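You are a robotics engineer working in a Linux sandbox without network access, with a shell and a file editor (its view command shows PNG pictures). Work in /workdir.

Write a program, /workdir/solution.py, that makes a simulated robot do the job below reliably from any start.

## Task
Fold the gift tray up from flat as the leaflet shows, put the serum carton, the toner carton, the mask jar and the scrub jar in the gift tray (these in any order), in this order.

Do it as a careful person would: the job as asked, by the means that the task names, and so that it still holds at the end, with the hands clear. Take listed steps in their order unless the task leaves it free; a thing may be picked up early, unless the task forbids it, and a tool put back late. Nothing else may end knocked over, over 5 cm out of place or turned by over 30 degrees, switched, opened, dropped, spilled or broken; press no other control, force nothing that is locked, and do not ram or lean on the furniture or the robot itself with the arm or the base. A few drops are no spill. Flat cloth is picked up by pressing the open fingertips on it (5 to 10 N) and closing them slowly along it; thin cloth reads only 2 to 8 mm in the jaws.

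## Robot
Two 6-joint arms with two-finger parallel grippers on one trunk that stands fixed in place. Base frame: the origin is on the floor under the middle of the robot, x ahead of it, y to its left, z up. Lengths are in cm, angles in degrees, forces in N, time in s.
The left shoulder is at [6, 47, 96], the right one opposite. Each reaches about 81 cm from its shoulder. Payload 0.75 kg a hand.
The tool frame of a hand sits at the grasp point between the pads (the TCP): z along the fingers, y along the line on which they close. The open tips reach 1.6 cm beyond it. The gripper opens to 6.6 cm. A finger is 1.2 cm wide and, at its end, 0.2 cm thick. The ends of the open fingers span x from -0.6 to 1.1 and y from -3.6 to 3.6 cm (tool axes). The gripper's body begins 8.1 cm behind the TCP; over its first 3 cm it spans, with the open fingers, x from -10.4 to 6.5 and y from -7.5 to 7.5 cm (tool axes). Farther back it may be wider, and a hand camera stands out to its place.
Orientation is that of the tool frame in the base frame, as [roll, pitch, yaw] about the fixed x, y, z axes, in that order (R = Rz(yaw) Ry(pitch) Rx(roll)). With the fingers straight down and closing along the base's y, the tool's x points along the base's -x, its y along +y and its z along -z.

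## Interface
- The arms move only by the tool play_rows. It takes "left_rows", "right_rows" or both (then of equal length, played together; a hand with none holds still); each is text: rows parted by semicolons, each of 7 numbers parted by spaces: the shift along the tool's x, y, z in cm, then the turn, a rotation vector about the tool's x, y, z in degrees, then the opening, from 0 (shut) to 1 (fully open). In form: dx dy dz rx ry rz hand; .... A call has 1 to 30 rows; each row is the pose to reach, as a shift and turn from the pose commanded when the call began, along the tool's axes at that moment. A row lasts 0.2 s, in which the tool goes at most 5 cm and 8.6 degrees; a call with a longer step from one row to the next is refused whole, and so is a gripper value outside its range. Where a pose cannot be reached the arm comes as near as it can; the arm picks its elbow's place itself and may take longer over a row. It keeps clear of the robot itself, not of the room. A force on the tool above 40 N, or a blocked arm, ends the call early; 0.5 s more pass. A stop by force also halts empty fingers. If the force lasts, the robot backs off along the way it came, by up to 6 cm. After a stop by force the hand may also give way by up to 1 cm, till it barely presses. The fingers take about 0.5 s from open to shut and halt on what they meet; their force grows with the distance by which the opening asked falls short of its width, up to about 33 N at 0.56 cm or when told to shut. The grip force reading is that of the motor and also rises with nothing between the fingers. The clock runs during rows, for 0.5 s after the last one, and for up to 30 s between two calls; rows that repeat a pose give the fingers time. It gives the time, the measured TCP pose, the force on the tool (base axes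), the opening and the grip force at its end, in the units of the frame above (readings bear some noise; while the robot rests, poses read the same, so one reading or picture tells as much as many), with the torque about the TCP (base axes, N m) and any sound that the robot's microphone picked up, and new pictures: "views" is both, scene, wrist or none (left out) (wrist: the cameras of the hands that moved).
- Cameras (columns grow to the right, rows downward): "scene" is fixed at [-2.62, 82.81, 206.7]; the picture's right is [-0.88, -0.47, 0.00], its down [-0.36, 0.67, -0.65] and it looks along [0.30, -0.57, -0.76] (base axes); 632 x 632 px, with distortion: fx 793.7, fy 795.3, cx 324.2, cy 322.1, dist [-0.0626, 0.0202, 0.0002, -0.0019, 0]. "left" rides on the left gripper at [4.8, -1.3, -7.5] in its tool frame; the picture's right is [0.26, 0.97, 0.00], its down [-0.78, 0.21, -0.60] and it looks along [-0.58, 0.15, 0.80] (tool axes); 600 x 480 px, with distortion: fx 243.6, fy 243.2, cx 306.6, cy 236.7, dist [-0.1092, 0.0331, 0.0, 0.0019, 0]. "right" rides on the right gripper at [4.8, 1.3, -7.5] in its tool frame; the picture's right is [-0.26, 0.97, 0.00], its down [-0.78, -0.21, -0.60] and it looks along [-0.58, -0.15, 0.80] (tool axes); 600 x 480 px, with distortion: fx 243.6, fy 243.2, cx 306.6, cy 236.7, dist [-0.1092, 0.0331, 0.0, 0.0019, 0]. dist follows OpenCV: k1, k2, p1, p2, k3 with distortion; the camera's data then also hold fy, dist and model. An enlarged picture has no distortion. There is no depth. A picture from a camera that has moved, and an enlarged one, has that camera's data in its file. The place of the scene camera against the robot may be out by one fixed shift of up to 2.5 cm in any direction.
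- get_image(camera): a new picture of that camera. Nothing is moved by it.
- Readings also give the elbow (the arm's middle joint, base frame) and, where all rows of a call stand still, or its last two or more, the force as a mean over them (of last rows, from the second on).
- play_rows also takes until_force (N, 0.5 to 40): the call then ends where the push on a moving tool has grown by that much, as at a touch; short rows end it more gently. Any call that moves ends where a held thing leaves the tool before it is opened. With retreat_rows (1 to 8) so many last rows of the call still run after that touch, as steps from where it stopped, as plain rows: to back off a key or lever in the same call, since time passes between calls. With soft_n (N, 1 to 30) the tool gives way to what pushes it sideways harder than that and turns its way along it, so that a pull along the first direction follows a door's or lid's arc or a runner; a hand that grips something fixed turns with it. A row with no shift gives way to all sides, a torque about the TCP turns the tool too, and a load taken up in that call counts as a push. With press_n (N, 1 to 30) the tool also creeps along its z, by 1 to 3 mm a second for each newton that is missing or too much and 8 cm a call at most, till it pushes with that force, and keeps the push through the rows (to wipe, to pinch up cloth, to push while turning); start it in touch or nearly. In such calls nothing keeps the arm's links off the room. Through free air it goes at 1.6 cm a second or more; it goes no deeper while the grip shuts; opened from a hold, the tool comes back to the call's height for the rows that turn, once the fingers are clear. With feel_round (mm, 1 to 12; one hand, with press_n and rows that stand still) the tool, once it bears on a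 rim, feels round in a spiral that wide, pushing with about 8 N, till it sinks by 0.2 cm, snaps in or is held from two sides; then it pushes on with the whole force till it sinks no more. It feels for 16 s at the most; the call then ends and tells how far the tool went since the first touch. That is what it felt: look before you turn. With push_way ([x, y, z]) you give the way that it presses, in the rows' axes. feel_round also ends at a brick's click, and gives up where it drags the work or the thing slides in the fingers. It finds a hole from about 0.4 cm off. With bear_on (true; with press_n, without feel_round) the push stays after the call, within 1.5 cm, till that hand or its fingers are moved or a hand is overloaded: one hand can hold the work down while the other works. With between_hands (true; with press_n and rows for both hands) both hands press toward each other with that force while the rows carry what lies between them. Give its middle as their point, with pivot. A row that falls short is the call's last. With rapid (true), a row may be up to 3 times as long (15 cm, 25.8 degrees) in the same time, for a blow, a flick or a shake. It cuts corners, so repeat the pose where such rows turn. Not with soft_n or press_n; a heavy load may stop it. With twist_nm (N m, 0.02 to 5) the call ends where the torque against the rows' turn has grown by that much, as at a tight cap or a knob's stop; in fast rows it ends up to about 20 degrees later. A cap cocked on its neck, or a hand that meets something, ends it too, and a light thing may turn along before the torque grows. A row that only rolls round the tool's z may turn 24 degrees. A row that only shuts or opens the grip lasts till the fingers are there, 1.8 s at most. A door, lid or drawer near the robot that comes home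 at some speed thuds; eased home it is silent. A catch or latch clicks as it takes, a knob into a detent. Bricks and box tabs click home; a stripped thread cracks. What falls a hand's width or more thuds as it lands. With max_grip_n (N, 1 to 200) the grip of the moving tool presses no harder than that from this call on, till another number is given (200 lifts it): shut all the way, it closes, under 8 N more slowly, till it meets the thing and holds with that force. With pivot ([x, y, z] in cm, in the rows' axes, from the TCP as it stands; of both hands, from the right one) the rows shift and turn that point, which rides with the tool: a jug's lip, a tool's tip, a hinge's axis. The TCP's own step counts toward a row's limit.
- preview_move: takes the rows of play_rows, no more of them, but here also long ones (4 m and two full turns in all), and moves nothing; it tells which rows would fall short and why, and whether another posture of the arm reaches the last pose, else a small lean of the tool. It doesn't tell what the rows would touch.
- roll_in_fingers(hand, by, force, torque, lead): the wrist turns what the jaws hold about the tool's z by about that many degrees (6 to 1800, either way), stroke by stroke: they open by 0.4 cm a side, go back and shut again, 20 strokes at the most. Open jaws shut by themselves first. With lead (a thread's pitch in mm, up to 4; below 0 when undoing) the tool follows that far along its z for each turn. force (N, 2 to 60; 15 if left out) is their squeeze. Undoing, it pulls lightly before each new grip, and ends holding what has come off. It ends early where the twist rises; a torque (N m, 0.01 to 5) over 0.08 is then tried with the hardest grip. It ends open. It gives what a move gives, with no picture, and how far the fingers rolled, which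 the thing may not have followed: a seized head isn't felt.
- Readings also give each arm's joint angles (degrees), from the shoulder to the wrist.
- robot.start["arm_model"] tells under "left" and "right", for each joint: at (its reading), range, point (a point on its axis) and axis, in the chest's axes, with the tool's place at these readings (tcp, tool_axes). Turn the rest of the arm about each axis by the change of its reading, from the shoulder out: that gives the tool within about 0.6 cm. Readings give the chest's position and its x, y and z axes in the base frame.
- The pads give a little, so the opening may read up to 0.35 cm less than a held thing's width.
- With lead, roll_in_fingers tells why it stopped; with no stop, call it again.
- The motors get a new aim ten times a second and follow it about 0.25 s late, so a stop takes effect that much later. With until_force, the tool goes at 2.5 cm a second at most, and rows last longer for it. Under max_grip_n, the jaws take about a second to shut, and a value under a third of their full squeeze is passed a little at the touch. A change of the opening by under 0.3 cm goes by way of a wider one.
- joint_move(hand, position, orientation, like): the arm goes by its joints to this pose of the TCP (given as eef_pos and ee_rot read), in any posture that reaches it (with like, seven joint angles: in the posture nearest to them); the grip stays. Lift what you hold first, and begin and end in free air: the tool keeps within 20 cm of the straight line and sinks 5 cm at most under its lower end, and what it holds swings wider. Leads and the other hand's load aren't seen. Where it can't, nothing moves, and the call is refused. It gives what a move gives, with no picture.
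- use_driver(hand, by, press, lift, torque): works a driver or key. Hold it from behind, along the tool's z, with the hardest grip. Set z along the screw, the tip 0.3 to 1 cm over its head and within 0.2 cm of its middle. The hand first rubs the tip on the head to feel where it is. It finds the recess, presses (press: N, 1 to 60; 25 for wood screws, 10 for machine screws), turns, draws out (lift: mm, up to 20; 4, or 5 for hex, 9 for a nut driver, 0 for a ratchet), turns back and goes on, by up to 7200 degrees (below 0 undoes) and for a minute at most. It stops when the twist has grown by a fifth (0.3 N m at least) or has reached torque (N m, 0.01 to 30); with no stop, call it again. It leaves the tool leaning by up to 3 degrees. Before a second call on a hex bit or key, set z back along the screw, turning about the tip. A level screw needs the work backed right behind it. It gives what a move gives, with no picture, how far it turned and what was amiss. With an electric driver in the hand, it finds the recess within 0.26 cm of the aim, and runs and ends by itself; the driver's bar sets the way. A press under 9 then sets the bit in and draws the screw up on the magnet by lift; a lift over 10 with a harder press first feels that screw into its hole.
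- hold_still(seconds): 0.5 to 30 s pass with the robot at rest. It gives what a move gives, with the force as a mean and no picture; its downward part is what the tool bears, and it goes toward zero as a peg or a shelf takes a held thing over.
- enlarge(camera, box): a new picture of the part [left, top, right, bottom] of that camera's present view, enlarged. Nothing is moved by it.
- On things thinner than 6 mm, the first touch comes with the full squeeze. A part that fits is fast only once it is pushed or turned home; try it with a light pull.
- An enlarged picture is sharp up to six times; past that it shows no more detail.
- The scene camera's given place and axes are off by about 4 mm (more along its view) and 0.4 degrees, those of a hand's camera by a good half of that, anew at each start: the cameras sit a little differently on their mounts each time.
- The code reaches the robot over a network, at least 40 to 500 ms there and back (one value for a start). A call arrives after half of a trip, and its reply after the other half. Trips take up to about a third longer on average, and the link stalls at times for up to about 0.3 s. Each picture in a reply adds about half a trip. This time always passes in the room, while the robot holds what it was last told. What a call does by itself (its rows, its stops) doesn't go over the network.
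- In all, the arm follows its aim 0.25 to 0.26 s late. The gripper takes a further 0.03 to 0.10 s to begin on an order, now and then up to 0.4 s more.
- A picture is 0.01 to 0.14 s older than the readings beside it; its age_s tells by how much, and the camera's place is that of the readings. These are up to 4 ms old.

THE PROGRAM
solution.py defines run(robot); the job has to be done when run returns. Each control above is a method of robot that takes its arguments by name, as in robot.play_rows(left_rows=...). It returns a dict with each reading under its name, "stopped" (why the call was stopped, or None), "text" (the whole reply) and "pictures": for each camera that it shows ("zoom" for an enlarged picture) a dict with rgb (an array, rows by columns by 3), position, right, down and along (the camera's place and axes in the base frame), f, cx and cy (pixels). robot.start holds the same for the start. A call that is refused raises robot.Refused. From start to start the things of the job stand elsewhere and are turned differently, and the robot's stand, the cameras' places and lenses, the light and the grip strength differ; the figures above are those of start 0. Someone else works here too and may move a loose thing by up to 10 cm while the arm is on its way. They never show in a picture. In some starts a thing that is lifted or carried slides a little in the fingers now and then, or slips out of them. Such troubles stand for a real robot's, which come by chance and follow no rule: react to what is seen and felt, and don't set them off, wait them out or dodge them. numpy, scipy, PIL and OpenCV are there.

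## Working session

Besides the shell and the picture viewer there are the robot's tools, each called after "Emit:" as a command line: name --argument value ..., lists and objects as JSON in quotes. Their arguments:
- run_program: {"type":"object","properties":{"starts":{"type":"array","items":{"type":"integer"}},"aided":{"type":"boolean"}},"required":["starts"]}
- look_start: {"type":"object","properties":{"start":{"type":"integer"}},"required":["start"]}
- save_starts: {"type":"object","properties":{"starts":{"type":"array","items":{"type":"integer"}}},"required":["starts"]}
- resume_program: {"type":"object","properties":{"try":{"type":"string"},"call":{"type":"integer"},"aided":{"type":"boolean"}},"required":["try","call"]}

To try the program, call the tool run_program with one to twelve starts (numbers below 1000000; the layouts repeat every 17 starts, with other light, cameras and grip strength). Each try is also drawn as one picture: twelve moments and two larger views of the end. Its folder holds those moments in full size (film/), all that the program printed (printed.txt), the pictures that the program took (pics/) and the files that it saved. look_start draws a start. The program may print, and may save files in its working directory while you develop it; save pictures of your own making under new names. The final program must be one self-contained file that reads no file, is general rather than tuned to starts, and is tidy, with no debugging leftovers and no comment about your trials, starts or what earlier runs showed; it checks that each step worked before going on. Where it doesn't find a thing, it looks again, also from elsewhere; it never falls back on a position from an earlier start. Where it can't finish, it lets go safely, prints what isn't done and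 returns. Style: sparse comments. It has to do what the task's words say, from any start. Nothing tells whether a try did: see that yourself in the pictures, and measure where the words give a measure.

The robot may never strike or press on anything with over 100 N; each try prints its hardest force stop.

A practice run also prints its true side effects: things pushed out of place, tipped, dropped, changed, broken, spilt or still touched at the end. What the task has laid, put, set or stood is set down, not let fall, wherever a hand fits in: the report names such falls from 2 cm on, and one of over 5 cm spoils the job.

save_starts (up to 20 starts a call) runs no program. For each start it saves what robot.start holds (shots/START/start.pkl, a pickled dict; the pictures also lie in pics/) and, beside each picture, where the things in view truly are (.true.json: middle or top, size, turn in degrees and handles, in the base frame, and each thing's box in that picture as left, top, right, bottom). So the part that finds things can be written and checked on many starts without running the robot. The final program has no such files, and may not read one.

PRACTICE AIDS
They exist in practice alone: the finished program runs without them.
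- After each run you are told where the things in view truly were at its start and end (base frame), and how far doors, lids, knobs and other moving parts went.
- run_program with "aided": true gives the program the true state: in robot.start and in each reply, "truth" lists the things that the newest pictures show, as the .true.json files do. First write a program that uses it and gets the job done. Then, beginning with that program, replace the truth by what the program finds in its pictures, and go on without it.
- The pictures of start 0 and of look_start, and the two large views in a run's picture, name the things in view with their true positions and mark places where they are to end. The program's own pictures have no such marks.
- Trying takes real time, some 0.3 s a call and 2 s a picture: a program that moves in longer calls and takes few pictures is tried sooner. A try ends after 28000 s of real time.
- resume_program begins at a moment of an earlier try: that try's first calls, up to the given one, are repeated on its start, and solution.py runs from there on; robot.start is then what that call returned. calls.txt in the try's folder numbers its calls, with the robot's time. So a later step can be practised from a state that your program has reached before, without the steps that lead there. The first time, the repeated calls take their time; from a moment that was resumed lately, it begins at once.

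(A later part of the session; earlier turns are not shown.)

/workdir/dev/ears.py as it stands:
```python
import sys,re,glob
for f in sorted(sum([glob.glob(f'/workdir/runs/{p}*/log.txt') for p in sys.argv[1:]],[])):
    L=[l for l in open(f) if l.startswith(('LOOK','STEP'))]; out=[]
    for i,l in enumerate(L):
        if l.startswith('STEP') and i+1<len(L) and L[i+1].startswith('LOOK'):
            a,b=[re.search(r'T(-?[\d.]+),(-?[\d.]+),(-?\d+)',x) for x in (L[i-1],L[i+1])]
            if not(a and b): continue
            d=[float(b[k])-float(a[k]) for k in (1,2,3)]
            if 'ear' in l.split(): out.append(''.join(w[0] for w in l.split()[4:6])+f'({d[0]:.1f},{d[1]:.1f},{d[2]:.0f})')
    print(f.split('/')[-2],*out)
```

Emit:
run_program --starts '[102,106,107,108,110,111]' --aided true

```text
start 102: the program ran to its end; ended at 947 s after 423 calls; force stops 0; side effects: none; picture: runs/071_start102/film.png
truly, at the start (base frame, cm): gift tray middle [51.9, 1.5, 74.9], turned -90.0 degrees; serum carton middle [58.6, 28.6, 76.5], turned 174.0 degrees; gift tray inside top [52.3, 1.5, 75.1], turned -90.0 degrees; toner carton middle [66.9, -30.9, 76.5], turned 141.0 degrees; mask jar middle [57.6, 35.8, 76.8], turned 168.0 degrees; scrub jar middle [41.6, -23.2, 76.8], turned 66.0 degrees; gift tray left front ear middle [42.3, 16.9, 74.9], turned to 0.0 degrees (shut 90.0, open 0.0); gift tray right front ear middle [42.4, -13.9, 74.9], turned to 0.0 degrees (shut 90.0, open 0.0); gift tray front wall middle [42.2, 1.5, 74.9], turned to 0.0 degrees (shut 90.0, open 0.0); gift tray left outer wall middle [51.8, 16.7, 74.9], turned to 0.0 degrees (shut 90.0, open 0.0); gift tray left wall top middle [51.8, 19.6, 74.9], turned to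 0.0 degrees (shut 90.0, open 0.0); gift tray left inner wall middle [51.8, 22.4, 74.9], turned to 0.0 degrees (shut 90.0, open 0.0); gift tray right outer wall middle [52.0, -13.6, 74.9], turned to 0.0 degrees (shut 90.0, open 0.0); gift tray right wall top middle [52.0, -16.5, 74.9], turned to 0.0 degrees (shut 90.0, open 0.0); blue work board middle [53.9, 1.5, 74.4], turned -90.0 degrees; gift tray right inner wall middle [52.0, -19.4, 74.9], turned to 0.0 degrees (shut 90.0, open 0.0)
truly, at the end (base frame, cm): gift tray middle [42.0, 1.5, 74.9], turned -98.0 degrees; serum carton middle [44.3, 35.1, 76.5], turned -177.0 degrees; gift tray inside top [42.4, 1.4, 75.1], turned -98.0 degrees; toner carton middle [67.1, -30.8, 76.5], turned 141.0 degrees; mask jar middle [57.7, 35.9, 76.8], turned 168.0 degrees; scrub jar middle [42.1, -31.2, 76.8], turned 66.0 degrees; gift tray right inner wall middle [40.2, -11.7, 80.2], turned to 80.4 degrees (shut 90.0, open 0.0); gift tray right wall top middle [39.8, -14.1, 79.3], turned to 35.1 degrees (shut 90.0, open 0.0); gift tray left front ear middle [39.9, 14.2, 77.3], turned to 89.7 degrees (shut 90.0, open 0.0); gift tray left back ear middle [47.6, 13.1, 77.3], turned to 88.7 degrees (shut 90.0, open 0.0); gift tray right outer wall middle [40.1, -12.5, 77.0], turned to 52.2 degrees (shut 90.0, open 0.0); gift tray right back ear middle [44.2, -11.2, 77.3], turned to 88.9 degrees (shut 90.0, open 0.0); gift tray right front ear middle [36.5, -10.1, 77.3], turned to 89.3 degrees (shut 90.0, open 0.0); gift tray left wall top middle [44.5, 19.3, 75.0], turned to -0.0 degrees (shut 90.0, open 0.0); gift tray left outer wall middle [44.1, 16.5, 75.0], turned to 0.4 degrees (shut 90.0, open 0.0); gift tray left inner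 wall middle [44.9, 22.2, 75.0], turned to -0.0 degrees (shut 90.0, open 0.0)
truly, parts that move: gift tray left front ear turns from 90 (shut) to 0 (open) degrees: 0 at the start, -75.1 to 167.1 on the way, 89.7 at the end; gift tray right front ear turns from 90 (shut) to 0 (open) degrees: 0 at the start, -75.1 to 167.9 on the way, 89.3 at the end; gift tray front wall turns from 90 (shut) to 0 (open) degrees: 0 at the start, -2.6 to 159.8 on the way, 91.5 at the end; gift tray left outer wall turns from 90 (shut) to 0 (open) degrees: 0 at the start, 0 to 2 on the way, 0.4 at the end; gift tray left wall top turns from 90 (shut) to 0 (open) degrees: 0 at the start, -0.1 to 0 on the way, -0 at the end; gift tray left inner wall turns from 90 (shut) to 0 (open) degrees: 0 at the start, 0 to 0 on the way, -0 at the end; gift tray right outer wall turns from 90 (shut) to 0 (open) degrees: 0 at the start, 0 to 90.5 on the way, 52.2 at the end; gift tray right wall top turns from 90 (shut) to 0 (open) degrees: 0 at the start, 0 to 99.4 on the way, 35.1 at the end
the left hand cannot reach [52.5  1.7 75.8]
the left hand cannot reach [52.5  1.7 76.2]
the left hand cannot reach [52.5  1.7 76.2]
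the left hand cannot reach [52.5  1.7 76.2]
retried: {'raise the front wall': 4, 'fold in the left front ear': 2, 'close the right end': 6}
Not done: close the right end; close the left end; put the scrub jar in the tray; put the mask jar in the tray

start 106: the program ran to its end; ended at 886 s after 438 calls; force stops 0; side effects: none; picture: runs/071_start106/film.png
truly, at the start (base frame, cm): gift tray middle [39.2, 6.1, 74.9], turned -88.0 degrees; serum carton middle [29.0, 41.6, 76.5], turned 84.0 degrees; gift tray inside top [39.6, 6.1, 75.1], turned -88.0 degrees; toner carton middle [32.0, -27.8, 76.5], turned -112.0 degrees; mask jar middle [55.9, 26.7, 76.8], turned 121.0 degrees; scrub jar middle [57.7, -3.8, 76.8], turned -161.0 degrees; gift tray right outer wall middle [39.6, -9.0, 74.9], turned to 0.0 degrees (shut 90.0, open 0.0); gift tray right front ear middle [30.1, -9.5, 74.9], turned to 0.0 degrees (shut 90.0, open 0.0); gift tray right wall top middle [39.7, -11.9, 74.9], turned to 0.0 degrees (shut 90.0, open 0.0); gift tray front wall middle [29.5, 5.9, 74.9], turned to 0.0 degrees (shut 90.0, open 0.0); gift tray right inner wall middle [39.8, -14.7, 74.9], turned to 0.0 degrees (shut 90.0, open 0.0); blue work board middle [41.2, 6.2, 74.4], turned -88.0 degrees; gift tray right back ear middle [49.2, -9.0, 74.9], turned to 0.0 degrees (shut 90.0, open 0.0); gift tray left wall top middle [38.8, 24.2, 74.9], turned to 0.0 degrees (shut 90.0, open 0.0); gift tray left inner wall middle [38.7, 27.0, 74.9], turned to 0.0 degrees (shut 90.0, open 0.0); gift tray back wall middle [48.9, 6.4, 74.9], turned to 0.0 degrees (shut 90.0, open 0.0)
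truly, at the end (base frame, cm): gift tray middle [38.5, 6.5, 74.9], turned -89.0 degrees; serum carton middle [38.5, 13.2, 76.8], turned 2.0 degrees; gift tray inside top [38.9, 6.5, 75.1], turned -89.0 degrees; toner carton middle [36.8, -0.4, 76.8], turned -178.0 degrees; mask jar middle [41.6, 5.9, 77.1], turned 123.0 degrees; scrub jar middle [36.5, 6.8, 77.1], turned -161.0 degrees; gift tray right wall top middle [38.7, -5.8, 80.0], turned to 92.3 degrees (shut 90.0, open 0.0); gift tray left wall top middle [38.2, 18.7, 80.1], turned to 80.7 degrees (shut 90.0, open 0.0); gift tray right outer wall middle [38.7, -6.1, 77.5], turned to 89.5 degrees (shut 90.0, open 0.0); gift tray right inner wall middle [38.7, -5.4, 77.5], turned to 86.8 degrees (shut 90.0, open 0.0); gift tray left outer wall middle [38.2, 19.1, 77.5], turned to 89.5 degrees (shut 90.0, open 0.0); gift tray left inner wall middle [38.2, 18.4, 77.7], turned to 98.4 degrees (shut 90.0, open 0.0); gift tray front wall middle [31.4, 6.3, 77.5], turned to 91.4 degrees (shut 90.0, open 0.0); gift tray back wall middle [45.6, 6.6, 77.5], turned to 90.9 degrees (shut 90.0, open 0.0); blue work board middle [41.4, 6.3, 74.4], turned -88.0 degrees; leaflet middle [74.8, -16.7, 87.3], turned -90.0 degrees
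truly, parts that move: gift tray right outer wall turns from 90 (shut) to 0 (open) degrees: 0 at the start, -0.1 to 90.5 on the way, 89.5 at the end; gift tray right front ear turns from 90 (shut) to 0 (open) degrees: 0 at the start, -66.5 to 170.6 on the way, 89.6 at the end; gift tray right wall top turns from 90 (shut) to 0 (open) degrees: 0 at the start, 0 to 98.5 on the way, 92.3 at the end; gift tray front wall turns from 90 (shut) to 0 (open) degrees: 0 at the start, 0 to 158.1 on the way, 91.4 at the end; gift tray right inner wall turns from 90 (shut) to 0 (open) degrees: 0 at the start, 0 to 122.8 on the way, 86.8 at the end; gift tray right back ear turns from 90 (shut) to 0 (open) degrees: 0 at the start, -78.9 to 162.6 on the way, 89.6 at the end; gift tray left wall top turns from 90 (shut) to 0 (open) degrees: 0 at the start, 0 to 99.1 on the way, 80.7 at the end; gift tray left inner wall turns from 90 (shut) to 0 (open) degrees: 0 at the start, 0 to 110.6 on the way, 98.4 at the end
the scrub jar is not in the jaws
retried: {'clear the scrub jar away': 2, 'close the right end': 5}
The tray is folded and packed.

start 107: the program ran to its end; ended at 736 s after 317 calls; force stops 0; side effects: none; picture: runs/071_start107/film.png
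truly, at the start (base frame, cm): gift tray middle [39.6, -3.1, 74.9], turned -91.0 degrees; serum carton middle [40.7, 34.6, 76.2], turned -3.0 degrees; gift tray inside top [40.0, -3.2, 75.1], turned -91.0 degrees; toner carton middle [56.2, -12.9, 76.5], turned -84.0 degrees; mask jar middle [52.8, 22.7, 76.8], turned 162.0 degrees; scrub jar middle [43.4, -34.9, 76.8], turned 140.0 degrees; gift tray right outer wall middle [39.4, -18.3, 74.9], turned to 0.0 degrees (shut 90.0, open 0.0); gift tray left front ear middle [30.3, 12.4, 74.9], turned to 0.0 degrees (shut 90.0, open 0.0); gift tray right wall top middle [39.4, -21.2, 74.9], turned to -0.0 degrees (shut 90.0, open 0.0); gift tray right inner wall middle [39.3, -24.0, 74.9], turned to -0.0 degrees (shut 90.0, open 0.0); gift tray left wall top middle [39.9, 14.9, 74.9], turned to -0.0 degrees (shut 90.0, open 0.0); gift tray right front ear middle [29.8, -18.4, 74.9], turned to 0.0 degrees (shut 90.0, open 0.0); gift tray left outer wall middle [39.9, 12.0, 74.9], turned to 0.0 degrees (shut 90.0, open 0.0); gift tray left inner wall middle [40.0, 17.7, 74.9], turned to -0.0 degrees (shut 90.0, open 0.0); gift tray right back ear middle [49.0, -18.7, 74.9], turned to 0.0 degrees (shut 90.0, open 0.0); blue work board middle [41.6, -3.2, 74.4], turned -91.0 degrees
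truly, at the end (base frame, cm): gift tray middle [40.3, -3.4, 74.9], turned -87.0 degrees; serum carton middle [40.5, 3.8, 76.8], turned 6.0 degrees; gift tray inside top [40.7, -3.4, 75.1], turned -87.0 degrees; toner carton middle [41.6, -10.4, 76.8], turned -177.0 degrees; mask jar middle [38.5, -3.7, 77.1], turned 165.0 degrees; scrub jar middle [43.9, -2.8, 77.1], turned 145.0 degrees; gift tray left wall top middle [39.6, 8.8, 80.0], turned to 92.4 degrees (shut 90.0, open 0.0); gift tray right wall top middle [41.1, -15.7, 80.0], turned to 92.5 degrees (shut 90.0, open 0.0); gift tray left outer wall middle [39.6, 9.1, 77.5], turned to 89.5 degrees (shut 90.0, open 0.0); gift tray right outer wall middle [41.1, -16.0, 77.5], turned to 89.5 degrees (shut 90.0, open 0.0); gift tray left inner wall middle [39.6, 8.4, 77.5], turned to 86.8 degrees (shut 90.0, open 0.0); gift tray right inner wall middle [41.0, -15.3, 77.5], turned to 86.7 degrees (shut 90.0, open 0.0); gift tray left back ear middle [43.5, 9.0, 77.3], turned to 89.6 degrees (shut 90.0, open 0.0); gift tray back wall middle [47.4, -3.0, 77.5], turned to 91.5 degrees (shut 90.0, open 0.0); gift tray front wall middle [33.3, -3.9, 77.5], turned to 91.4 degrees (shut 90.0, open 0.0); blue work board middle [41.7, -3.2, 74.4], turned -91.0 degrees
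truly, parts that move: gift tray right outer wall turns from 90 (shut) to 0 (open) degrees: 0 at the start, 0 to 90.5 on the way, 89.5 at the end; gift tray left front ear turns from 90 (shut) to 0 (open) degrees: 0 at the start, -77.2 to 164.2 on the way, 89.6 at the end; gift tray right wall top turns from 90 (shut) to 0 (open) degrees: -0 at the start, -0 to 97.5 on the way, 92.5 at the end; gift tray right inner wall turns from 90 (shut) to 0 (open) degrees: -0 at the start, -0 to 109.5 on the way, 86.7 at the end; gift tray left wall top turns from 90 (shut) to 0 (open) degrees: -0 at the start, -0 to 99.9 on the way, 92.4 at the end; gift tray right front ear turns from 90 (shut) to 0 (open) degrees: 0 at the start, -77.2 to 164.8 on the way, 89.6 at the end; gift tray left outer wall turns from 90 (shut) to 0 (open) degrees: 0 at the start, 0 to 90.5 on the way, 89.5 at the end; gift tray left inner wall turns from 90 (shut) to 0 (open) degrees: -0 at the start, -0 to 109.7 on the way, 86.8 at the end
retried: {}
The tray is folded and packed.

start 108: the program ran to its end; ended at 359 s after 185 calls; force stops 0; side effects: none; picture: runs/071_start108/film.png
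truly, at the start (base frame, cm): gift tray middle [46.1, -2.9, 74.9], turned -88.0 degrees; serum carton middle [55.9, 25.2, 76.5], turned -95.0 degrees; gift tray inside top [46.5, -2.8, 75.1], turned -88.0 degrees; toner carton middle [63.0, -16.7, 76.5], turned -97.0 degrees; mask jar middle [43.8, 24.1, 76.8], turned -99.0 degrees; scrub jar middle [50.7, -37.8, 76.8], turned 113.0 degrees; gift tray left front ear middle [36.0, 12.2, 74.9], turned to 0.0 degrees (shut 90.0, open 0.0); gift tray left outer wall middle [45.6, 12.3, 74.9], turned to 0.0 degrees (shut 90.0, open 0.0); gift tray left wall top middle [45.5, 15.2, 74.9], turned to 0.0 degrees (shut 90.0, open 0.0); gift tray left inner wall middle [45.4, 18.0, 74.9], turned to 0.0 degrees (shut 90.0, open 0.0); gift tray front wall middle [36.4, -3.2, 74.9], turned to 0.0 degrees (shut 90.0, open 0.0); gift tray right front ear middle [37.0, -18.6, 74.9], turned to 0.0 degrees (shut 90.0, open 0.0); blue work board middle [48.1, -2.8, 74.4], turned -88.0 degrees; gift tray left back ear middle [55.1, 12.9, 74.9], turned to 0.0 degrees (shut 90.0, open 0.0); gift tray right outer wall middle [46.6, -18.0, 74.9], turned to 0.0 degrees (shut 90.0, open 0.0); gift tray right wall top middle [46.7, -20.9, 74.9], turned to 0.0 degrees (shut 90.0, open 0.0)
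truly, at the end (base frame, cm): gift tray middle [40.0, -2.9, 74.9], turned -91.0 degrees; serum carton middle [53.2, 29.9, 76.5], turned -88.0 degrees; gift tray inside top [40.4, -2.9, 75.1], turned -91.0 degrees; toner carton middle [63.1, -16.7, 76.5], turned -97.0 degrees; mask jar middle [43.3, 30.3, 76.8], turned -97.0 degrees; scrub jar middle [50.8, -37.8, 76.8], turned 113.0 degrees; gift tray left front ear middle [31.2, 12.1, 77.4], turned to -37.4 degrees (shut 90.0, open 0.0); gift tray right front ear middle [30.6, -17.5, 77.4], turned to -37.4 degrees (shut 90.0, open 0.0); gift tray left wall top middle [40.3, 15.1, 75.0], turned to -0.0 degrees (shut 90.0, open 0.0); gift tray left outer wall middle [40.3, 12.2, 75.0], turned to 0.0 degrees (shut 90.0, open 0.0); gift tray right wall top middle [39.6, -20.9, 75.0], turned to -0.0 degrees (shut 90.0, open 0.0); gift tray right outer wall middle [39.6, -18.1, 75.0], turned to 0.0 degrees (shut 90.0, open 0.0); gift tray left inner wall middle [40.4, 18.0, 75.0], turned to 0.0 degrees (shut 90.0, open 0.0); gift tray right inner wall middle [39.5, -23.8, 75.0], turned to -0.0 degrees (shut 90.0, open 0.0); gift tray left back ear middle [49.8, 12.3, 75.5], turned to 0.1 degrees (shut 90.0, open 0.0); gift tray right back ear middle [49.1, -18.5, 75.5], turned to 0.1 degrees (shut 90.0, open 0.0)
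truly, parts that move: gift tray left front ear turns from 90 (shut) to 0 (open) degrees: 0 at the start, -72 to 0.7 on the way, -37.4 at the end; gift tray left outer wall turns from 90 (shut) to 0 (open) degrees: 0 at the start, 0 to 2.7 on the way, 0 at the end; gift tray left wall top turns from 90 (shut) to 0 (open) degrees: 0 at the start, 0 to 0 on the way, -0 at the end; gift tray left inner wall turns from 90 (shut) to 0 (open) degrees: 0 at the start, 0 to 0 on the way, 0 at the end; gift tray front wall turns from 90 (shut) to 0 (open) degrees: 0 at the start, 0 to 158.8 on the way, 91.1 at the end; gift tray right front ear turns from 90 (shut) to 0 (open) degrees: 0 at the start, -72 to 0.7 on the way, -37.4 at the end; gift tray left back ear turns from 90 (shut) to 0 (open) degrees: 0 at the start, -0.4 to 0.2 on the way, 0.1 at the end; gift tray right outer wall turns from 90 (shut) to 0 (open) degrees: 0 at the start, 0 to 2.4 on the way, 0 at the end
retried: {'raise the back wall': 6}
Not done: raise the back wall; fold in the right front ear; fold in the right back ear; fold in the left front

start 110: the program ran to its end; ended at 708 s after 329 calls; force stops 0; side effects: none; picture: runs/071_start110/film.png
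truly, at the start (base frame, cm): gift tray middle [39.5, 7.0, 74.9], turned -90.0 degrees; serum carton middle [54.2, 44.6, 76.2], turned 179.0 degrees; gift tray inside top [39.9, 7.0, 75.1], turned -90.0 degrees; toner carton middle [57.5, -18.8, 76.5], turned -120.0 degrees; mask jar middle [41.7, 36.9, 76.8], turned 107.0 degrees; scrub jar middle [57.3, -3.8, 76.8], turned 95.0 degrees; gift tray right outer wall middle [39.5, -8.1, 74.9], turned to 0.0 degrees (shut 90.0, open 0.0); gift tray right front ear middle [29.9, -8.4, 74.9], turned to 0.0 degrees (shut 90.0, open 0.0); gift tray right wall top middle [39.5, -11.0, 74.9], turned to -0.0 degrees (shut 90.0, open 0.0); gift tray front wall middle [29.8, 7.0, 74.9], turned to 0.0 degrees (shut 90.0, open 0.0); blue work board middle [41.5, 7.0, 74.4], turned -90.0 degrees; gift tray right inner wall middle [39.5, -13.9, 74.9], turned to -0.0 degrees (shut 90.0, open 0.0); gift tray right back ear middle [49.1, -8.4, 74.9], turned to 0.0 degrees (shut 90.0, open 0.0); gift tray back wall middle [49.2, 7.0, 74.9], turned to -0.0 degrees (shut 90.0, open 0.0); gift tray left outer wall middle [39.5, 22.1, 74.9], turned to 0.0 degrees (shut 90.0, open 0.0); gift tray left front ear middle [29.9, 22.4, 74.9], turned to 0.0 degrees (shut 90.0, open 0.0)
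truly, at the end (base frame, cm): gift tray middle [40.5, 7.8, 74.9], turned -92.0 degrees; serum carton middle [41.5, 15.3, 76.8], turned 177.0 degrees; gift tray inside top [40.9, 7.8, 75.1], turned -92.0 degrees; toner carton middle [40.2, -0.1, 76.8], turned 177.0 degrees; mask jar middle [38.5, 8.3, 77.1], turned 104.0 degrees; scrub jar middle [43.9, 7.4, 77.1], turned 96.0 degrees; gift tray left wall top middle [40.9, 20.1, 80.0], turned to 93.8 degrees (shut 90.0, open 0.0); gift tray right wall top middle [40.1, -4.5, 80.0], turned to 92.5 degrees (shut 90.0, open 0.0); gift tray left outer wall middle [41.0, 20.4, 77.5], turned to 89.5 degrees (shut 90.0, open 0.0); gift tray left inner wall middle [40.9, 19.7, 77.5], turned to 85.4 degrees (shut 90.0, open 0.0); gift tray right outer wall middle [40.1, -4.8, 77.5], turned to 89.5 degrees (shut 90.0, open 0.0); gift tray right inner wall middle [40.1, -4.1, 77.5], turned to 86.7 degrees (shut 90.0, open 0.0); gift tray front wall middle [33.4, 8.0, 77.5], turned to 91.4 degrees (shut 90.0, open 0.0); gift tray back wall middle [47.6, 7.6, 77.5], turned to 91.2 degrees (shut 90.0, open 0.0); blue work board middle [41.6, 7.0, 74.4], turned -90.0 degrees; leaflet middle [73.9, 31.0, 87.3], turned -90.0 degrees
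truly, parts that move: gift tray right outer wall turns from 90 (shut) to 0 (open) degrees: 0 at the start, 0 to 90.5 on the way, 89.5 at the end; gift tray right front ear turns from 90 (shut) to 0 (open) degrees: 0 at the start, -68.2 to 161.2 on the way, 89.6 at the end; gift tray right wall top turns from 90 (shut) to 0 (open) degrees: -0 at the start, -0 to 99.9 on the way, 92.5 at the end; gift tray front wall turns from 90 (shut) to 0 (open) degrees: 0 at the start, 0 to 158.6 on the way, 91.4 at the end; gift tray right inner wall turns from 90 (shut) to 0 (open) degrees: -0 at the start, -0 to 110.3 on the way, 86.7 at the end; gift tray right back ear turns from 90 (shut) to 0 (open) degrees: 0 at the start, -78.2 to 164.7 on the way, 89.6 at the end; gift tray back wall turns from 90 (shut) to 0 (open) degrees: -0 at the start, -0 to 160.8 on the way, 91.2 at the end; gift tray left outer wall turns from 90 (shut) to 0 (open) degrees: 0 at the start, 0 to 90.5 on the way, 89.5 at the end
retried: {}
The tray is folded and packed.

start 111: the program ran to its end; ended at 687 s after 342 calls; force stops 0; side effects: none; picture: runs/071_start111/film.png
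truly, at the start (base frame, cm): gift tray middle [40.9, -10.8, 74.9], turned -88.0 degrees; serum carton middle [49.5, 23.8, 76.5], turned 82.0 degrees; gift tray inside top [41.3, -10.8, 75.1], turned -88.0 degrees; toner carton middle [57.3, -13.1, 76.5], turned 77.0 degrees; mask jar middle [27.7, 11.8, 76.8], turned 101.0 degrees; scrub jar middle [27.9, -43.3, 76.8], turned -46.0 degrees; gift tray right front ear middle [31.9, -26.6, 74.9], turned to 0.0 degrees (shut 90.0, open 0.0); gift tray right outer wall middle [41.5, -25.9, 74.9], turned to 0.0 degrees (shut 90.0, open 0.0); gift tray right wall top middle [41.6, -28.8, 74.9], turned to 0.0 degrees (shut 90.0, open 0.0); gift tray front wall middle [31.2, -11.2, 74.9], turned to 0.0 degrees (shut 90.0, open 0.0); gift tray right inner wall middle [41.7, -31.7, 74.9], turned to 0.0 degrees (shut 90.0, open 0.0); blue work board middle [42.9, -10.7, 74.4], turned -88.0 degrees; gift tray left front ear middle [30.8, 4.3, 74.9], turned to 0.0 degrees (shut 90.0, open 0.0); gift tray right back ear middle [51.1, -25.9, 74.9], turned to 0.0 degrees (shut 90.0, open 0.0); gift tray back wall middle [50.7, -10.4, 74.9], turned to 0.0 degrees (shut 90.0, open 0.0); gift tray left inner wall middle [40.2, 10.1, 74.9], turned to 0.0 degrees (shut 90.0, open 0.0)
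truly, at the end (base frame, cm): gift tray middle [39.8, -10.8, 74.9], turned -90.0 degrees; serum carton middle [40.3, -3.5, 76.8], turned 0.0 degrees; gift tray inside top [40.2, -10.8, 75.1], turned -90.0 degrees; toner carton middle [40.2, -18.3, 76.8], turned -179.0 degrees; mask jar middle [37.3, -10.7, 77.1], turned 61.0 degrees; scrub jar middle [42.8, -10.7, 77.1], turned -45.0 degrees; gift tray left wall top middle [39.8, 1.5, 80.0], turned to 93.4 degrees (shut 90.0, open 0.0); gift tray right wall top middle [39.8, -23.1, 80.0], turned to 93.5 degrees (shut 90.0, open 0.0); gift tray left outer wall middle [39.8, 1.8, 77.5], turned to 89.5 degrees (shut 90.0, open 0.0); gift tray right outer wall middle [39.8, -23.4, 77.5], turned to 89.5 degrees (shut 90.0, open 0.0); gift tray left inner wall middle [39.8, 1.1, 77.5], turned to 85.8 degrees (shut 90.0, open 0.0); gift tray right inner wall middle [39.8, -22.7, 77.5], turned to 85.7 degrees (shut 90.0, open 0.0); gift tray left front ear middle [35.8, 1.5, 77.4], turned to 89.6 degrees (shut 90.0, open 0.0); gift tray right front ear middle [35.9, -23.1, 77.4], turned to 89.6 degrees (shut 90.0, open 0.0); gift tray left back ear middle [43.7, 1.5, 77.4], turned to 89.6 degrees (shut 90.0, open 0.0); gift tray front wall middle [32.6, -10.8, 77.5], turned to 89.8 degrees (shut 90.0, open 0.0)
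truly, parts that move: gift tray right front ear turns from 90 (shut) to 0 (open) degrees: 0 at the start, -29.7 to 169.9 on the way, 89.6 at the end; gift tray right outer wall turns from 90 (shut) to 0 (open) degrees: 0 at the start, 0 to 90.5 on the way, 89.5 at the end; gift tray right wall top turns from 90 (shut) to 0 (open) degrees: 0 at the start, 0 to 99.3 on the way, 93.5 at the end; gift tray front wall turns from 90 (shut) to 0 (open) degrees: 0 at the start, 0 to 147.3 on the way, 89.8 at the end; gift tray right inner wall turns from 90 (shut) to 0 (open) degrees: 0 at the start, 0 to 109.8 on the way, 85.7 at the end; gift tray left front ear turns from 90 (shut) to 0 (open) degrees: 0 at the start, -29.7 to 169.9 on the way, 89.6 at the end; gift tray right back ear turns from 90 (shut) to 0 (open) degrees: 0 at the start, -78.9 to 161.9 on the way, 89.6 at the end; gift tray back wall turns from 90 (shut) to 0 (open) degrees: 0 at the start, 0 to 161.5 on the way, 90.2 at the end
the mask jar is not in the jaws
retried: {'put the mask jar in the tray': 2}
The tray is folded and packed.
```

```bash
cd /workdir; python3 dev/ears.py 071; ./lg 071_start108 | sed -n '/STEP raise the front wall 1/,/STEP raise the back wall 3/p' | cut -c1-150
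```

```text
071_start102 rf(0.0,0.1,1) rb(0.4,0.0,-2) lf(0.2,-0.3,-2) lb(0.2,0.0,1) lf(-0.4,-0.7,-3)
071_start106 rf(-0.7,0.3,4) rb(0.0,0.0,-1) lf(0.5,-0.7,-4) lb(-0.1,-0.1,2)
071_start107 rf(0.1,0.2,2) rb(0.5,-0.1,-1) lf(0.1,-0.2,-2) lb(-0.3,0.1,6)
071_start108
071_start110 rf(-0.1,0.0,0) rb(0.5,0.1,-3) lf(0.4,-0.4,-4) lb(0.4,0.1,1)
071_start111 rf(0.1,0.2,1) rb(0.1,-0.1,-2) lf(0.2,-0.2,-1) lb(0.0,-0.1,1)
STEP raise the front wall 1
[74] hold r [10 1.9 2.1] w0.00 e[-0.4 -0.2 -0.4] o0.0 F[-8 -7 2.] T39.6,-2.9,0
[75] touch r [10.3 2 0.4] w0.00 e[-0.1 -0.1 0.3] o0.0 F[-12 -11 10.] T39.6,-2.8,0
[76] hold r [10.3 2 0.2] w0.00 e[-0.2 -0.1 0.1] o0.1 F[-5 -1 28.] T39.6,-2.8,0
[77] start_long_walls l [-13.8 6 2 ][-8.3 2.9 3.9] w6.62 e[-0.2 -0.2 0 ] o0.0 F[0 -1 2.] T39.6,-2.8,0
[78] touch l [-13.9 6.4 -0.6][-8.3 3.3 1.3] w6.62 e[-0.3 0.2 -0.4] o0.0 F[-0 -0 3.] T39.6,-2.8,0
[79] touch l [-13.9 6.4 -0.8][-8.3 3.3 1.1] w6.62 e[-0.3 0.2 -0.1] o0.0 F[-1 2 9.] T39.6,-2.8,0
[80] start_long_walls l [-12.2 6.1 -0.8][-6.8 2.8 1.2] w6.62 e[-0.3 -0.2 0.1] o0.0 F[-13 7 10.] T39.6,-2.8,0
[81] start_long_walls l [-11.9 6.1 2.3][-6.6 2.8 4.4] w6.62 e[-0.1 -0.1 -0.2] o0.0 F[-10 1 -4.] bw=9 fw=2 T39.8,-2.8,-1
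[82] start_long_walls l [-7.9 6.2 11.2][-2.6 3 13.3] w6.62 e[0 -0 0.2] o0.0 F[-8 -1 -0.] bw=37 fw=4 low=2 T41.3,-2.8,-1
[83] start_long_walls l [-13.4 6 -0.4][-7 6.5 1.2] w6.62 e[-0.2 -0.1 0.2] o0.0 F[2 -1 1.] bw=4 low=2 T39.9,-2.8,-1
[84] start_long_walls l [-3.4 6.3 11.9][2.8 6.9 14.1] w6.62 e[-0.1 0.1 -0.3] o0.0 F[-7 5 -1.] bw=49 fw=3 low=3 row=2 T42.4,-2.9,-1
[85] start_long_walls l [-1.8 6.5 13.1][-1.5 6.6 13.2] w0.31 e[0.4 0.4 -0.7] o0.0 F[8 -7 -2.] bw=53 fw=13 low=2 row=2 T42.8,-2.9,-1
[86] start_long_walls l [-4.9 6.7 7.1] w0.30 e[0.6 0.5 -0 ] o0.0 F[-6 7 4.] bw=22 lfe=-2 low=2 row=2 T40.4,-2.8,-1
[87] start_long_walls l [-8.7 6 7.4][-4.9 6.4 8.6] w3.95 e[-0.2 0 -0.1] o0.0 F[2 -3 -3.] bw=21 fw=43 low=2 row=2 T40.4,-2.9,-1
[88] start_long_walls l [-10.5 6.1 13.4][-6.7 6.5 14.4] w3.95 e[-0.1 0.2 -0.1] o0.0 F[1 0 -4.] bw=21 fw=43 low=2 row=2 T40.4,-2.9,-1
[89] let_go r [10.3 1.8 5.9] w0.00 e[-0.3 -0.1 -0.1] o0.1 F[-1 0 -3.] bw=20 fw=43 T39.9,-2.9,-1
LOOK v10 t=159 [39.5 -3.1 75 -1.3] w=0.007 fw=44 bw=21 | bw=20 fw=43 T39.9,-2.9,-1
STEP raise the front wall 2
[94] hold r [1.4 -2.2 2.2] w0.02 e[-0.1 -0.2 -0.3] o0.1 F[-2 -2 2.] bw=20 fw=43 T39.9,-2.9,-1
[95] touch r [1.4 -2.3 0.4] w0.02 e[-0.1 -0.3 0.3] o0.1 F[-8 -10 14.] bw=20 fw=43 T39.9,-2.9,-1
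[96] hold r [1.3 -2.4 0.2] w0.02 e[-0.2 -0.3 0 ] o0.1 F[-6 -2 28.] bw=20 fw=43 T39.9,-2.9,-1
[97] crease l [-13 6 2.1] w0.00 e[-0.2 -0 0.1] o0.0 F[1 -2 2.] bw=20 fw=43 T39.9,-2.9,-1
[99] crease l [-3.3 5.9 1.5] w0.00 e[0 -0.1 -0.5] o0.0 F[-6 -7 12.] bw=20 fw=159 lfe=-72 rfe=-72 T39.9,-2.8,-1
[100] crease l [-9.1 6.2 7.9] w0.00 e[-0.1 0.2 -0.1] o0.0 F[1 -2 -3.] bw=20 T39.9,-2.8,-1
[101] let_go r [1.3 -2.2 7.9] w0.02 e[-0.1 0.1 -0.1] o0.1 F[1 1 -3.] bw=20 T40.0,-2.8,-1
LOOK v11 t=186 [39.6 -3.1 75 -1.2] w=0.008 bw=23 | bw=20 T40.0,-2.8,-1
STEP raise the back wall 1
[106] hold l [-1.6 2.1 2.2] w0.00 e[-0 0.1 -0.3] o0.0 F[0 -0 1.] bw=20 T40.0,-2.8,-1
[107] touch l [-1.7 2.3 0.2] w0.00 e[-0.2 0.3 0.1] o0.0 F[-7 10 13.] bw=20 T40.0,-2.8,-1
[108] hold l [-1.7 2.3 0.3] w0.00 e[-0.2 0.2 0.1] o-0.1 F[-3 4 23.] bw=20 T40.0,-2.8,-1
[109] fold_wall r [12.5 -6 2.6][6.2 -6.5 4.2] w6.53 e[-0.2 0.1 0.1] o0.1 F[1 1 2.] bw=20 T40.0,-2.8,-1
[110] fold_wall r [9.6 -4.7 1 ][3.4 -5.4 2.9] w6.53 e[-1.6 1.2 0.3] o0.1 F[7 4 -3.] bw=15 T40.0,-2.8,-1
[111] fold_wall r [4.3 -5.4 3 ][-1.9 -6 4.8] w6.53 e[-1.3 0.6 -0.3] o0.1 F[7 5 -3.] bw=15 T40.0,-2.8,-1
[112] fold_wall r [11.7 -6 6.8][5.4 -6.6 8.4] w6.53 e[-0 0 -0.2] o0.1 F[1 1 -4.] bw=15 T40.0,-2.8,-1
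[113] crease r [12.9 -6.2 1.9] w0.01 e[0.1 -0.2 -0.1] o0.1 F[2 1 2.] bw=15 T40.0,-2.8,-1
[115] crease r [1.2 -7.1 0.4] w0.01 e[-2.2 -0.9 -1.6] o0.1 F[1 -0 24.] bw=15 T40.0,-2.8,-1
[116] crease r [8.8 -6 7.7] w0.01 e[-0.2 0 -0.3] o0.1 F[-2 -1 -3.] bw=15 T40.0,-2.9,-1
[117] let_go l [-1.7 2.1 8.2] w0.00 e[0 -0.2 0.2] o-0.1 F[2 -1 -2.] bw=15 T40.0,-2.9,-1
LOOK v12 t=220 [39.6 -3.1 75 -1.2] w=0.009 bw=41 rbe=-5 lbe=-6 | bw=15 T40.0,-2.9,-1
STEP raise the back wall 2
[122] hold l [-1.9 2 2.5] w0.00 e[-0.4 0 -0 ] o-0.1 F[0 -1 2.] bw=15 T40.0,-2.9,-1
[123] touch l [-1.9 2.1 0.3] w0.00 e[-0.4 0.1 0.2] o-0.1 F[-6 10 13.] bw=15 T40.0,-2.9,-1
[124] hold l [-1.9 2.1 0.3] w0.00 e[-0.4 0.1 0.1] o-0.1 F[-1 0 23.] bw=15 T40.0,-2.9,-1
[125] crease r [12.3 -6.1 1.7] w0.01 e[-0.5 -0.1 -0.3] o0.1 F[-8 -4 3.] bw=14 T40.0,-2.9,-1
[127] crease r [1.1 -7.1 0.4] w0.01 e[-2.2 -0.8 -1.6] o0.1 F[2 1 23.] bw=15 T40.0,-2.9,-1
[128] crease r [8.7 -6 7.8] w0.01 e[-0.3 0.1 -0.2] o0.1 F[-0 -1 -3.] bw=15 T40.0,-2.9,-1
[129] let_go l [-2 2.2 7.9] w0.00 e[-0.1 0.1 -0.1] o-0.1 F[-0 -1 -2.] bw=15 T40.0,-2.9,-1
LOOK v13 t=246 [39.6 -3.1 75 -1.3] w=0.010 bw=41 rbe=-8 lbe=-7 | bw=15 T40.0,-2.9,-1
STEP raise the back wall 3
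```

```bash
cd /workdir && ./lg 071_start102 'STEP|LOOK|CAL|!!|>>' | cut -c1-170 | head -60
```

```text
CAL True [51.5 1.4 74.6 0.1] [-0.1 -0.1 -0.1 0.5 -0.8 -0.2] [-4 1.1 0.9 -0 -0.1 -0.3] [0.8 0.5 -1.1 -0 0.2 -0.4] T51.9,1.5,0
CAL True [51.6 1.4 74.7 0.1] [-0.1 -0.1 -0.1 0.6 -0.7 -0.1] [-4 0.8 0.5 -0 -0.1 -0.2] [0.8 0.2 -1.2 -0 0.2 -0.5] T51.9,1.5,0
LOOK v1 t=21 [51.6 1.4 74.7 0.1] w=0.008 | T51.9,1.5,0
STEP clear the serum carton away 1
LOOK v4 t=66 [51.6 1.4 74.7 0.1] w=0.008 | T51.9,1.5,0
STEP clear the scrub jar away 1
LOOK v7 t=106 [51.6 1.5 74.7 0.1] w=0.007 | T51.9,1.5,0
STEP draw the blank near 1
CAL True [41.8 1.5 74.8 -0.4] [-0.1 -0.1 -0.1 0.7 -0.7 -0.2] [-4 1 1 -0 -0.1 -0.2] [0.9 -0 -1.2 -0 0.2 -0.5] T41.9,1.6,0
LOOK v9 t=128 [41.8 1.5 74.8 -0.5] w=0.006 | T41.9,1.6,0
STEP raise the front wall 1
!! the left hand cannot reach [52.5 1.7 75.8]
!! the left hand cannot reach [52.5 1.7 76.2]
!! the left hand cannot reach [52.5 1.7 76.2]
!! the left hand cannot reach [52.5 1.7 76.2]
LOOK v10 t=143 [41.7 1.8 74.8 -0.1] w=0.006 fw=18 rfe=-6 lfe=-4 | T41.9,1.9,0
STEP raise the front wall 2
LOOK v11 t=182 [41.8 1.8 74.8 -0.2] w=0.006 fw=7 rfe=-4 | T41.9,1.9,0
STEP raise the front wall 3
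LOOK v12 t=235 [42.1 2.1 74.8 -0.2] w=0.006 fw=46 bw=21 | bw=20 fw=44 T42.2,2.2,0
STEP raise the front wall 4
LOOK v13 t=265 [42.1 2 74.8 -0.1] w=0.007 bw=20 | bw=20 T42.3,2.1,0
STEP raise the back wall 1
LOOK v14 t=303 [42 2.1 74.8 0.3] w=0.007 | T42.2,2.1,0
STEP fold in the right front ear 1
LOOK v15 t=332 [42.1 2.2 74.8 1 ] w=0.007 fw=82 | fw=80 T42.2,2.2,1
STEP fold in the right back ear 1
LOOK v16 t=361 [42.4 2.1 74.8 -1.3] w=0.007 fw=81 bw=85 | bw=83 fw=80 T42.6,2.2,-1
STEP fold in the left front ear 1
LOOK v17 t=390 [42.7 1.8 74.8 -3.5] w=0.008 fw=79 bw=85 | bw=83 fw=77 T42.8,1.9,-3
STEP fold in the left back ear 1
LOOK v18 t=420 [42.9 1.9 74.8 -2.5] w=0.008 fw=79 bw=83 | bw=81 fw=77 T43.0,1.9,-2
STEP close the right end 1
LOOK v19 t=451 [42.8 1.8 74.8 -2.7] w=0.008 | T43.0,1.9,-3
LOOK v20 t=476 [42.6 1.8 74.8 -1.6] w=0.009 row=20 | row=20 T42.8,1.9,-2
STEP close the right end 2
LOOK v21 t=523 [42.6 1.8 74.8 -1.7] w=0.028 row=49 rwt=49 riw=6 | row=49 rwt=53 T42.7,1.9,-2
LOOK v22 t=565 [42.5 1.9 74.8 -2.7] w=0.011 row=51 rwt=45 riw=72 | riw=73 row=52 rwt=48 T42.6,1.9,-3
STEP close the right end 3
LOOK v23 t=634 [42.5 1.9 74.8 -2.8] w=0.011 row=51 rwt=45 riw=71 | riw=72 row=52 rwt=48 T42.7,2.0,-3
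STEP close the right end 4
LOOK v24 t=704 [42.5 2 74.8 -3.1] w=0.011 row=51 rwt=45 riw=72 | riw=72 row=52 rwt=48 T42.6,2.1,-3
STEP close the right end 5
 >> stopped in row 1 (right hand): the held thing left the tool; the commanded pose is now the measured one
LOOK v25 t=775 [42.6 2 74.8 -3.4] w=0.011 lfe=52 row=51 rwt=45 riw=72 | riw=77 row=52 rwt=44 T42.7,2.1,-3
STEP fold in the left front ear 2
LOOK v26 t=806 [42.2 1.4 74.8 -5.8] w=0.010 lfe=125 row=47 rwt=45 riw=72 | fw=86 riw=80 row=48 rwt=42 T42.3,1.4,-6
STEP close the right end 6
LOOK v27 t=873 [42.3 1.3 74.8 -6 ] w=0.012 row=92 rwt=88 riw=92 | riw=105 row=90 rwt=74 T42.4,1.4,-6
STEP latch the right tabs 1
 >> stopped in row 16 (right hand): the held thing left the tool; the commanded pose is now the measured one
LOOK v28 t=945 [41.9 1.4 74.8 -8 ] w=0.011 row=51 rwt=45 riw=71 | riw=80 row=52 rwt=35 T42.0,1.5,-8
!! Not done: close the right end; close the left end; put the scrub jar in the tray; put the mask jar in the tray; put the toner carton in the tray; put the serum carton 
```

```bash
cd /workdir && ./lg 071_start102 'roll_over|STEP|>>|!!|raise_flap' | sed -n '/close the right end 2/,/close the right end 5/p' | cut -c1-150
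```

```text
STEP close the right end 2
[234] raise_flap r [0.2 -23.6 2.1][0.2 -17.9 5.4] w6.59 e[0.2 0.1 0.1] o-0.1 F[1 1 3.] row=20 T42.7,1.9,-2
[235] raise_flap r [-0.2 -19.7 0.2][-0.1 -14 3.6] w6.60 e[-0.1 0.6 0.2] o-0.1 F[-5 -4 2.] row=21 T42.7,1.9,-2
[236] raise_flap r [-0.4 -17.7 3.7][-0.2 -12 7.1] w6.60 e[-0.2 1 0.1] o-0.1 F[-1 -1 -5.] riw=4 row=39 rwt=4 T42.7,1.9,-2
[237] raise_flap r [-0.1 -13.1 7 ][-0 -7.4 10.4] w6.60 e[-0.1 0.2 -0.1] o-0.1 F[-5 -6 1.] riw=4 row=84 rwt=5 T42.7,1.9,-2
[238] raise_flap r [-0.4 -10.6 4.9][-0.6 -4.9 8.1] w6.51 e[-0.5 0.4 -0.1] o-0.1 F[-1 3 10.] riw=12 row=89 rwt=99 T42.7,1.9,-2
[239] raise_flap r [0 -20.9 11.9][0 -15.2 15.2] w6.57 e[0 0.1 -0.1] o-0.1 F[-0 1 -3.] row=49 rwt=53 T42.7,1.9,-2
[243] roll_over r [0 -20.7 4.7][0 -17.9 5.8] w2.99 e[0 0.1 0 ] o-0.1 F[2 1 2.] row=49 rwt=53 T42.7,1.9,-2
[244] roll_over r [-0.1 -18.5 4.4][0 -12.5 6.9] w6.56 e[-0 0.2 0 ] o-0.1 F[-6 -5 2.] riw=2 row=76 rwt=56 T42.7,1.9,-2
[245] roll_over r [-0 -14.9 3.2][0 -8.9 5.7] w6.57 e[-0 -0.1 0 ] o-0.1 F[-6 -5 2.] riw=4 row=90 rwt=82 T42.7,1.9,-2
[246] roll_over r [0.1 -12.9 0.5][0.2 -9.3 0.4] w3.66 e[0.2 0.1 -0.3] o-0.1 F[-3 -10 -0.] riw=60 row=87 rwt=85 T42.7,1.9,-2
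[247] roll_over r [0.1 -12.7 0.4][0.1 -10.7 0.4] w2.06 e[0.1 0.1 0.1] o-0.1 F[3 3 -0.] riw=133 row=90 rwt=29 T42.7,1.9,-2
[248] roll_over r [0 -12.8 0.5][0.1 -9.8 0.4] w3.02 e[0 -0.2 -0.3] o-0.1 F[0 -7 0.] riw=96 row=88 rwt=57 T42.7,1.9,-2
[249] roll_over r [0.1 -12.7 0.4][0.1 -10.6 0.4] w2.05 e[0.1 0.1 0.1] o-0.1 F[6 6 1.] riw=133 row=90 rwt=28 T42.7,1.9,-2
[250] roll_over r [0.1 -12.8 0.6][0.1 -9.9 0.5] w2.89 e[0.1 -0.3 -0.2] o-0.1 F[-6 -10 -4.] riw=102 row=88 rwt=52 T42.7,1.9,-2
[251] roll_over r [0.1 -12.7 0.4][0.1 -10.6 0.4] w2.05 e[0.1 0.1 0 ] o-0.1 F[7 8 0.] riw=133 row=90 rwt=28 T42.7,2.0,-2
[252] roll_over r [-0.1 -12.8 0.6][-0.1 -9.5 0.5] w3.29 e[-0.1 -0.1 -0.2] o-0.1 F[-2 -6 0.] riw=93 row=86 rwt=56 T42.7,2.0,-2
[253] roll_over r [-0.1 -12.7 0.4][-0.1 -10.6 0.4] w2.08 e[-0 0.2 0.1] o-0.1 F[6 5 1.] riw=133 row=90 rwt=27 T42.8,2.0,-2
[254] roll_over r [-0.2 -12.7 0.5][-0.2 -9.8 0.4] w2.96 e[-0.2 -0.2 -0.3] o-0.1 F[-4 -8 -4.] riw=98 row=88 rwt=54 T42.8,2.0,-2
[255] roll_over r [-0.2 -15 9 ][-0.2 -8.5 9 ] w6.57 e[-0.2 0.1 0 ] o-0.1 F[-0 -1 -4.] riw=73 row=52 rwt=48 T42.6,1.9,-3
STEP close the right end 3
[271] roll_over r [0.3 -17.9 2.6][0.3 -12.8 6.6] w6.55 e[0.3 0 0 ] o-0.1 F[-4 -3 1.] riw=73 row=52 rwt=48 T42.6,1.9,-3
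[272] roll_over r [-0.1 -12.4 4.2][0.2 -7.3 8.4] w6.57 e[0.1 0.2 0.1] o-0.1 F[-6 -9 2.] riw=73 row=90 rwt=48 T42.6,1.9,-3
[273] roll_over r [0.1 -12.9 0.5][0.2 -10 0.4] w2.88 e[0.2 -0.3 -0.3] o-0.1 F[-6 -12 6.] riw=93 row=90 rwt=64 T42.6,1.9,-3
[274] roll_over r [0.2 -12.7 0.4][0.2 -11.9 0.4] w0.86 e[0.2 -0.5 0.2] o-0.1 F[2 0 4.] riw=115 row=90 rwt=65 T42.6,2.0,-3
[275] roll_over r [-0 -12.8 1.1][0 -11.8 1.1] w0.92 e[0 -0.1 -0.3] o-0.1 F[6 7 -3.] riw=111 row=90 rwt=69 T42.6,2.0,-3
[276] roll_over r [-0 -12.7 1.2][-0 -11.9 1.2] w0.88 e[-0 -0.1 -0.2] o-0.1 F[4 4 1.] riw=111 row=90 rwt=69 T42.6,2.0,-3
[277] roll_over r [-0 -12.7 0.4][-0 -11.9 0.4] w0.88 e[-0 -0.1 -0.1] o-0.1 F[-2 -2 18.] riw=111 row=90 rwt=69 T42.6,2.0,-3
[278] roll_over r [-0.1 -12.8 1 ][-0.1 -11.7 1 ] w1.13 e[-0.1 -0 -0.4] o-0.1 F[6 6 -4.] riw=109 row=90 rwt=69 T42.6,2.0,-3
[279] roll_over r [-0.1 -12.7 1.1][-0.1 -11.9 1.1] w0.87 e[-0.1 -0.1 -0.3] o-0.1 F[5 5 -1.] riw=111 row=90 rwt=69 T42.6,2.0,-3
[280] roll_over r [-0 -12.7 0.4][-0 -11.9 0.4] w0.88 e[-0 -0.1 -0.1] o-0.1 F[-5 -4 19.] riw=111 row=90 rwt=69 T42.6,2.0,-3
[281] roll_over r [-0.1 -12.8 1 ][-0.1 -11.7 1 ] w1.12 e[-0.1 -0 -0.4] o-0.1 F[6 6 -5.] riw=108 row=90 rwt=69 T42.6,2.0,-3
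[282] roll_over r [-0.1 -12.8 1 ][-0.1 -11.9 1 ] w0.88 e[-0.1 -0.1 -0.4] o-0.1 F[6 7 -6.] riw=111 row=90 rwt=69 T42.6,2.0,-3
[283] roll_over r [-0 -12.7 0.4][-0 -11.8 0.4] w0.90 e[-0 -0.1 -0.1] o-0.1 F[-3 -2 20.] riw=111 row=90 rwt=69 T42.6,2.0,-3
[284] roll_over r [0.1 -15.1 8.7][0.1 -8.5 8.7] w6.63 e[0.1 0.1 -0.3] o-0.1 F[0 -0 -4.] riw=72 row=52 rwt=48 T42.7,2.0,-3
STEP close the right end 4
[300] roll_over r [0 -17.7 2.4][0 -12.5 6.4] w6.54 e[0.1 0.3 -0.1] o-0.1 F[-4 -2 2.] riw=72 row=52 rwt=48 T42.6,2.0,-3
[301] roll_over r [-0.2 -12.4 4.2][-0 -7.3 8.3] w6.58 e[-0.1 0.2 0.1] o-0.1 F[-6 -9 4.] riw=72 row=90 rwt=48 T42.6,2.0,-3
[302] roll_over r [0.2 -12.8 0.4][0.3 -9.9 0.4] w2.84 e[0.3 -0.2 -0.3] o-0.1 F[-6 -13 4.] riw=92 row=90 rwt=64 T42.6,2.0,-3
[303] roll_over r [0.3 -12.8 0.5][0.3 -11.9 0.4] w0.85 e[0.3 -0.6 0.2] o-0.1 F[2 -1 2.] riw=114 row=90 rwt=66 T42.6,2.0,-3
[304] roll_over r [0.1 -12.8 1.3][0.1 -11.9 1.3] w0.91 e[0.1 -0.2 -0.1] o-0.1 F[6 5 -2.] riw=111 row=90 rwt=69 T42.6,2.1,-3
[305] roll_over r [0.1 -12.8 1.3][0.1 -11.9 1.3] w0.88 e[0.1 -0.2 -0.1] o-0.1 F[2 2 -1.] riw=111 row=90 rwt=69 T42.6,2.1,-3
[306] roll_over r [0.1 -12.8 0.4][0.1 -11.9 0.4] w0.89 e[0.1 -0.1 -0.1] o-0.1 F[-1 -0 17.] riw=111 row=90 rwt=69 T42.6,2.1,-3
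[307] roll_over r [-0.1 -12.8 1.1][-0 -11.6 1.1] w1.20 e[-0 -0 -0.3] o-0.1 F[4 4 0.] riw=108 row=90 rwt=69 T42.6,2.1,-3
[308] roll_over r [-0.1 -12.7 1.1][-0 -11.9 1.1] w0.84 e[-0 -0.1 -0.3] o-0.1 F[5 5 -0.] riw=111 row=90 rwt=69 T42.6,2.1,-3
[309] roll_over r [0 -12.7 1 ][0 -11.9 1 ] w0.83 e[0 -0.1 0.5] o-0.1 F[-8 -8 26.] riw=111 row=90 rwt=69 T42.6,2.1,-3
[310] roll_over r [0 -12.8 1 ][0 -11.7 1 ] w1.08 e[0 -0 -0.4] o-0.1 F[5 5 -4.] riw=109 row=90 rwt=68 T42.6,2.1,-3
[311] roll_over r [-0 -12.8 1.1][-0 -11.9 1.1] w0.86 e[-0 -0.1 -0.3] o-0.1 F[5 4 -2.] riw=112 row=90 rwt=68 T42.6,2.1,-3
[312] roll_over r [0 -12.8 1 ][0 -11.9 1 ] w0.87 e[0 -0.1 0.5] o-0.1 F[-4 -4 24.] riw=111 row=90 rwt=69 T42.6,2.1,-3
[313] roll_over r [-0.3 -15.3 8.9][-0.2 -8.7 8.9] w6.61 e[-0.2 -0.1 -0.1] o-0.1 F[-0 -1 -3.] riw=72 row=52 rwt=48 T42.6,2.1,-3
STEP close the right end 5
```

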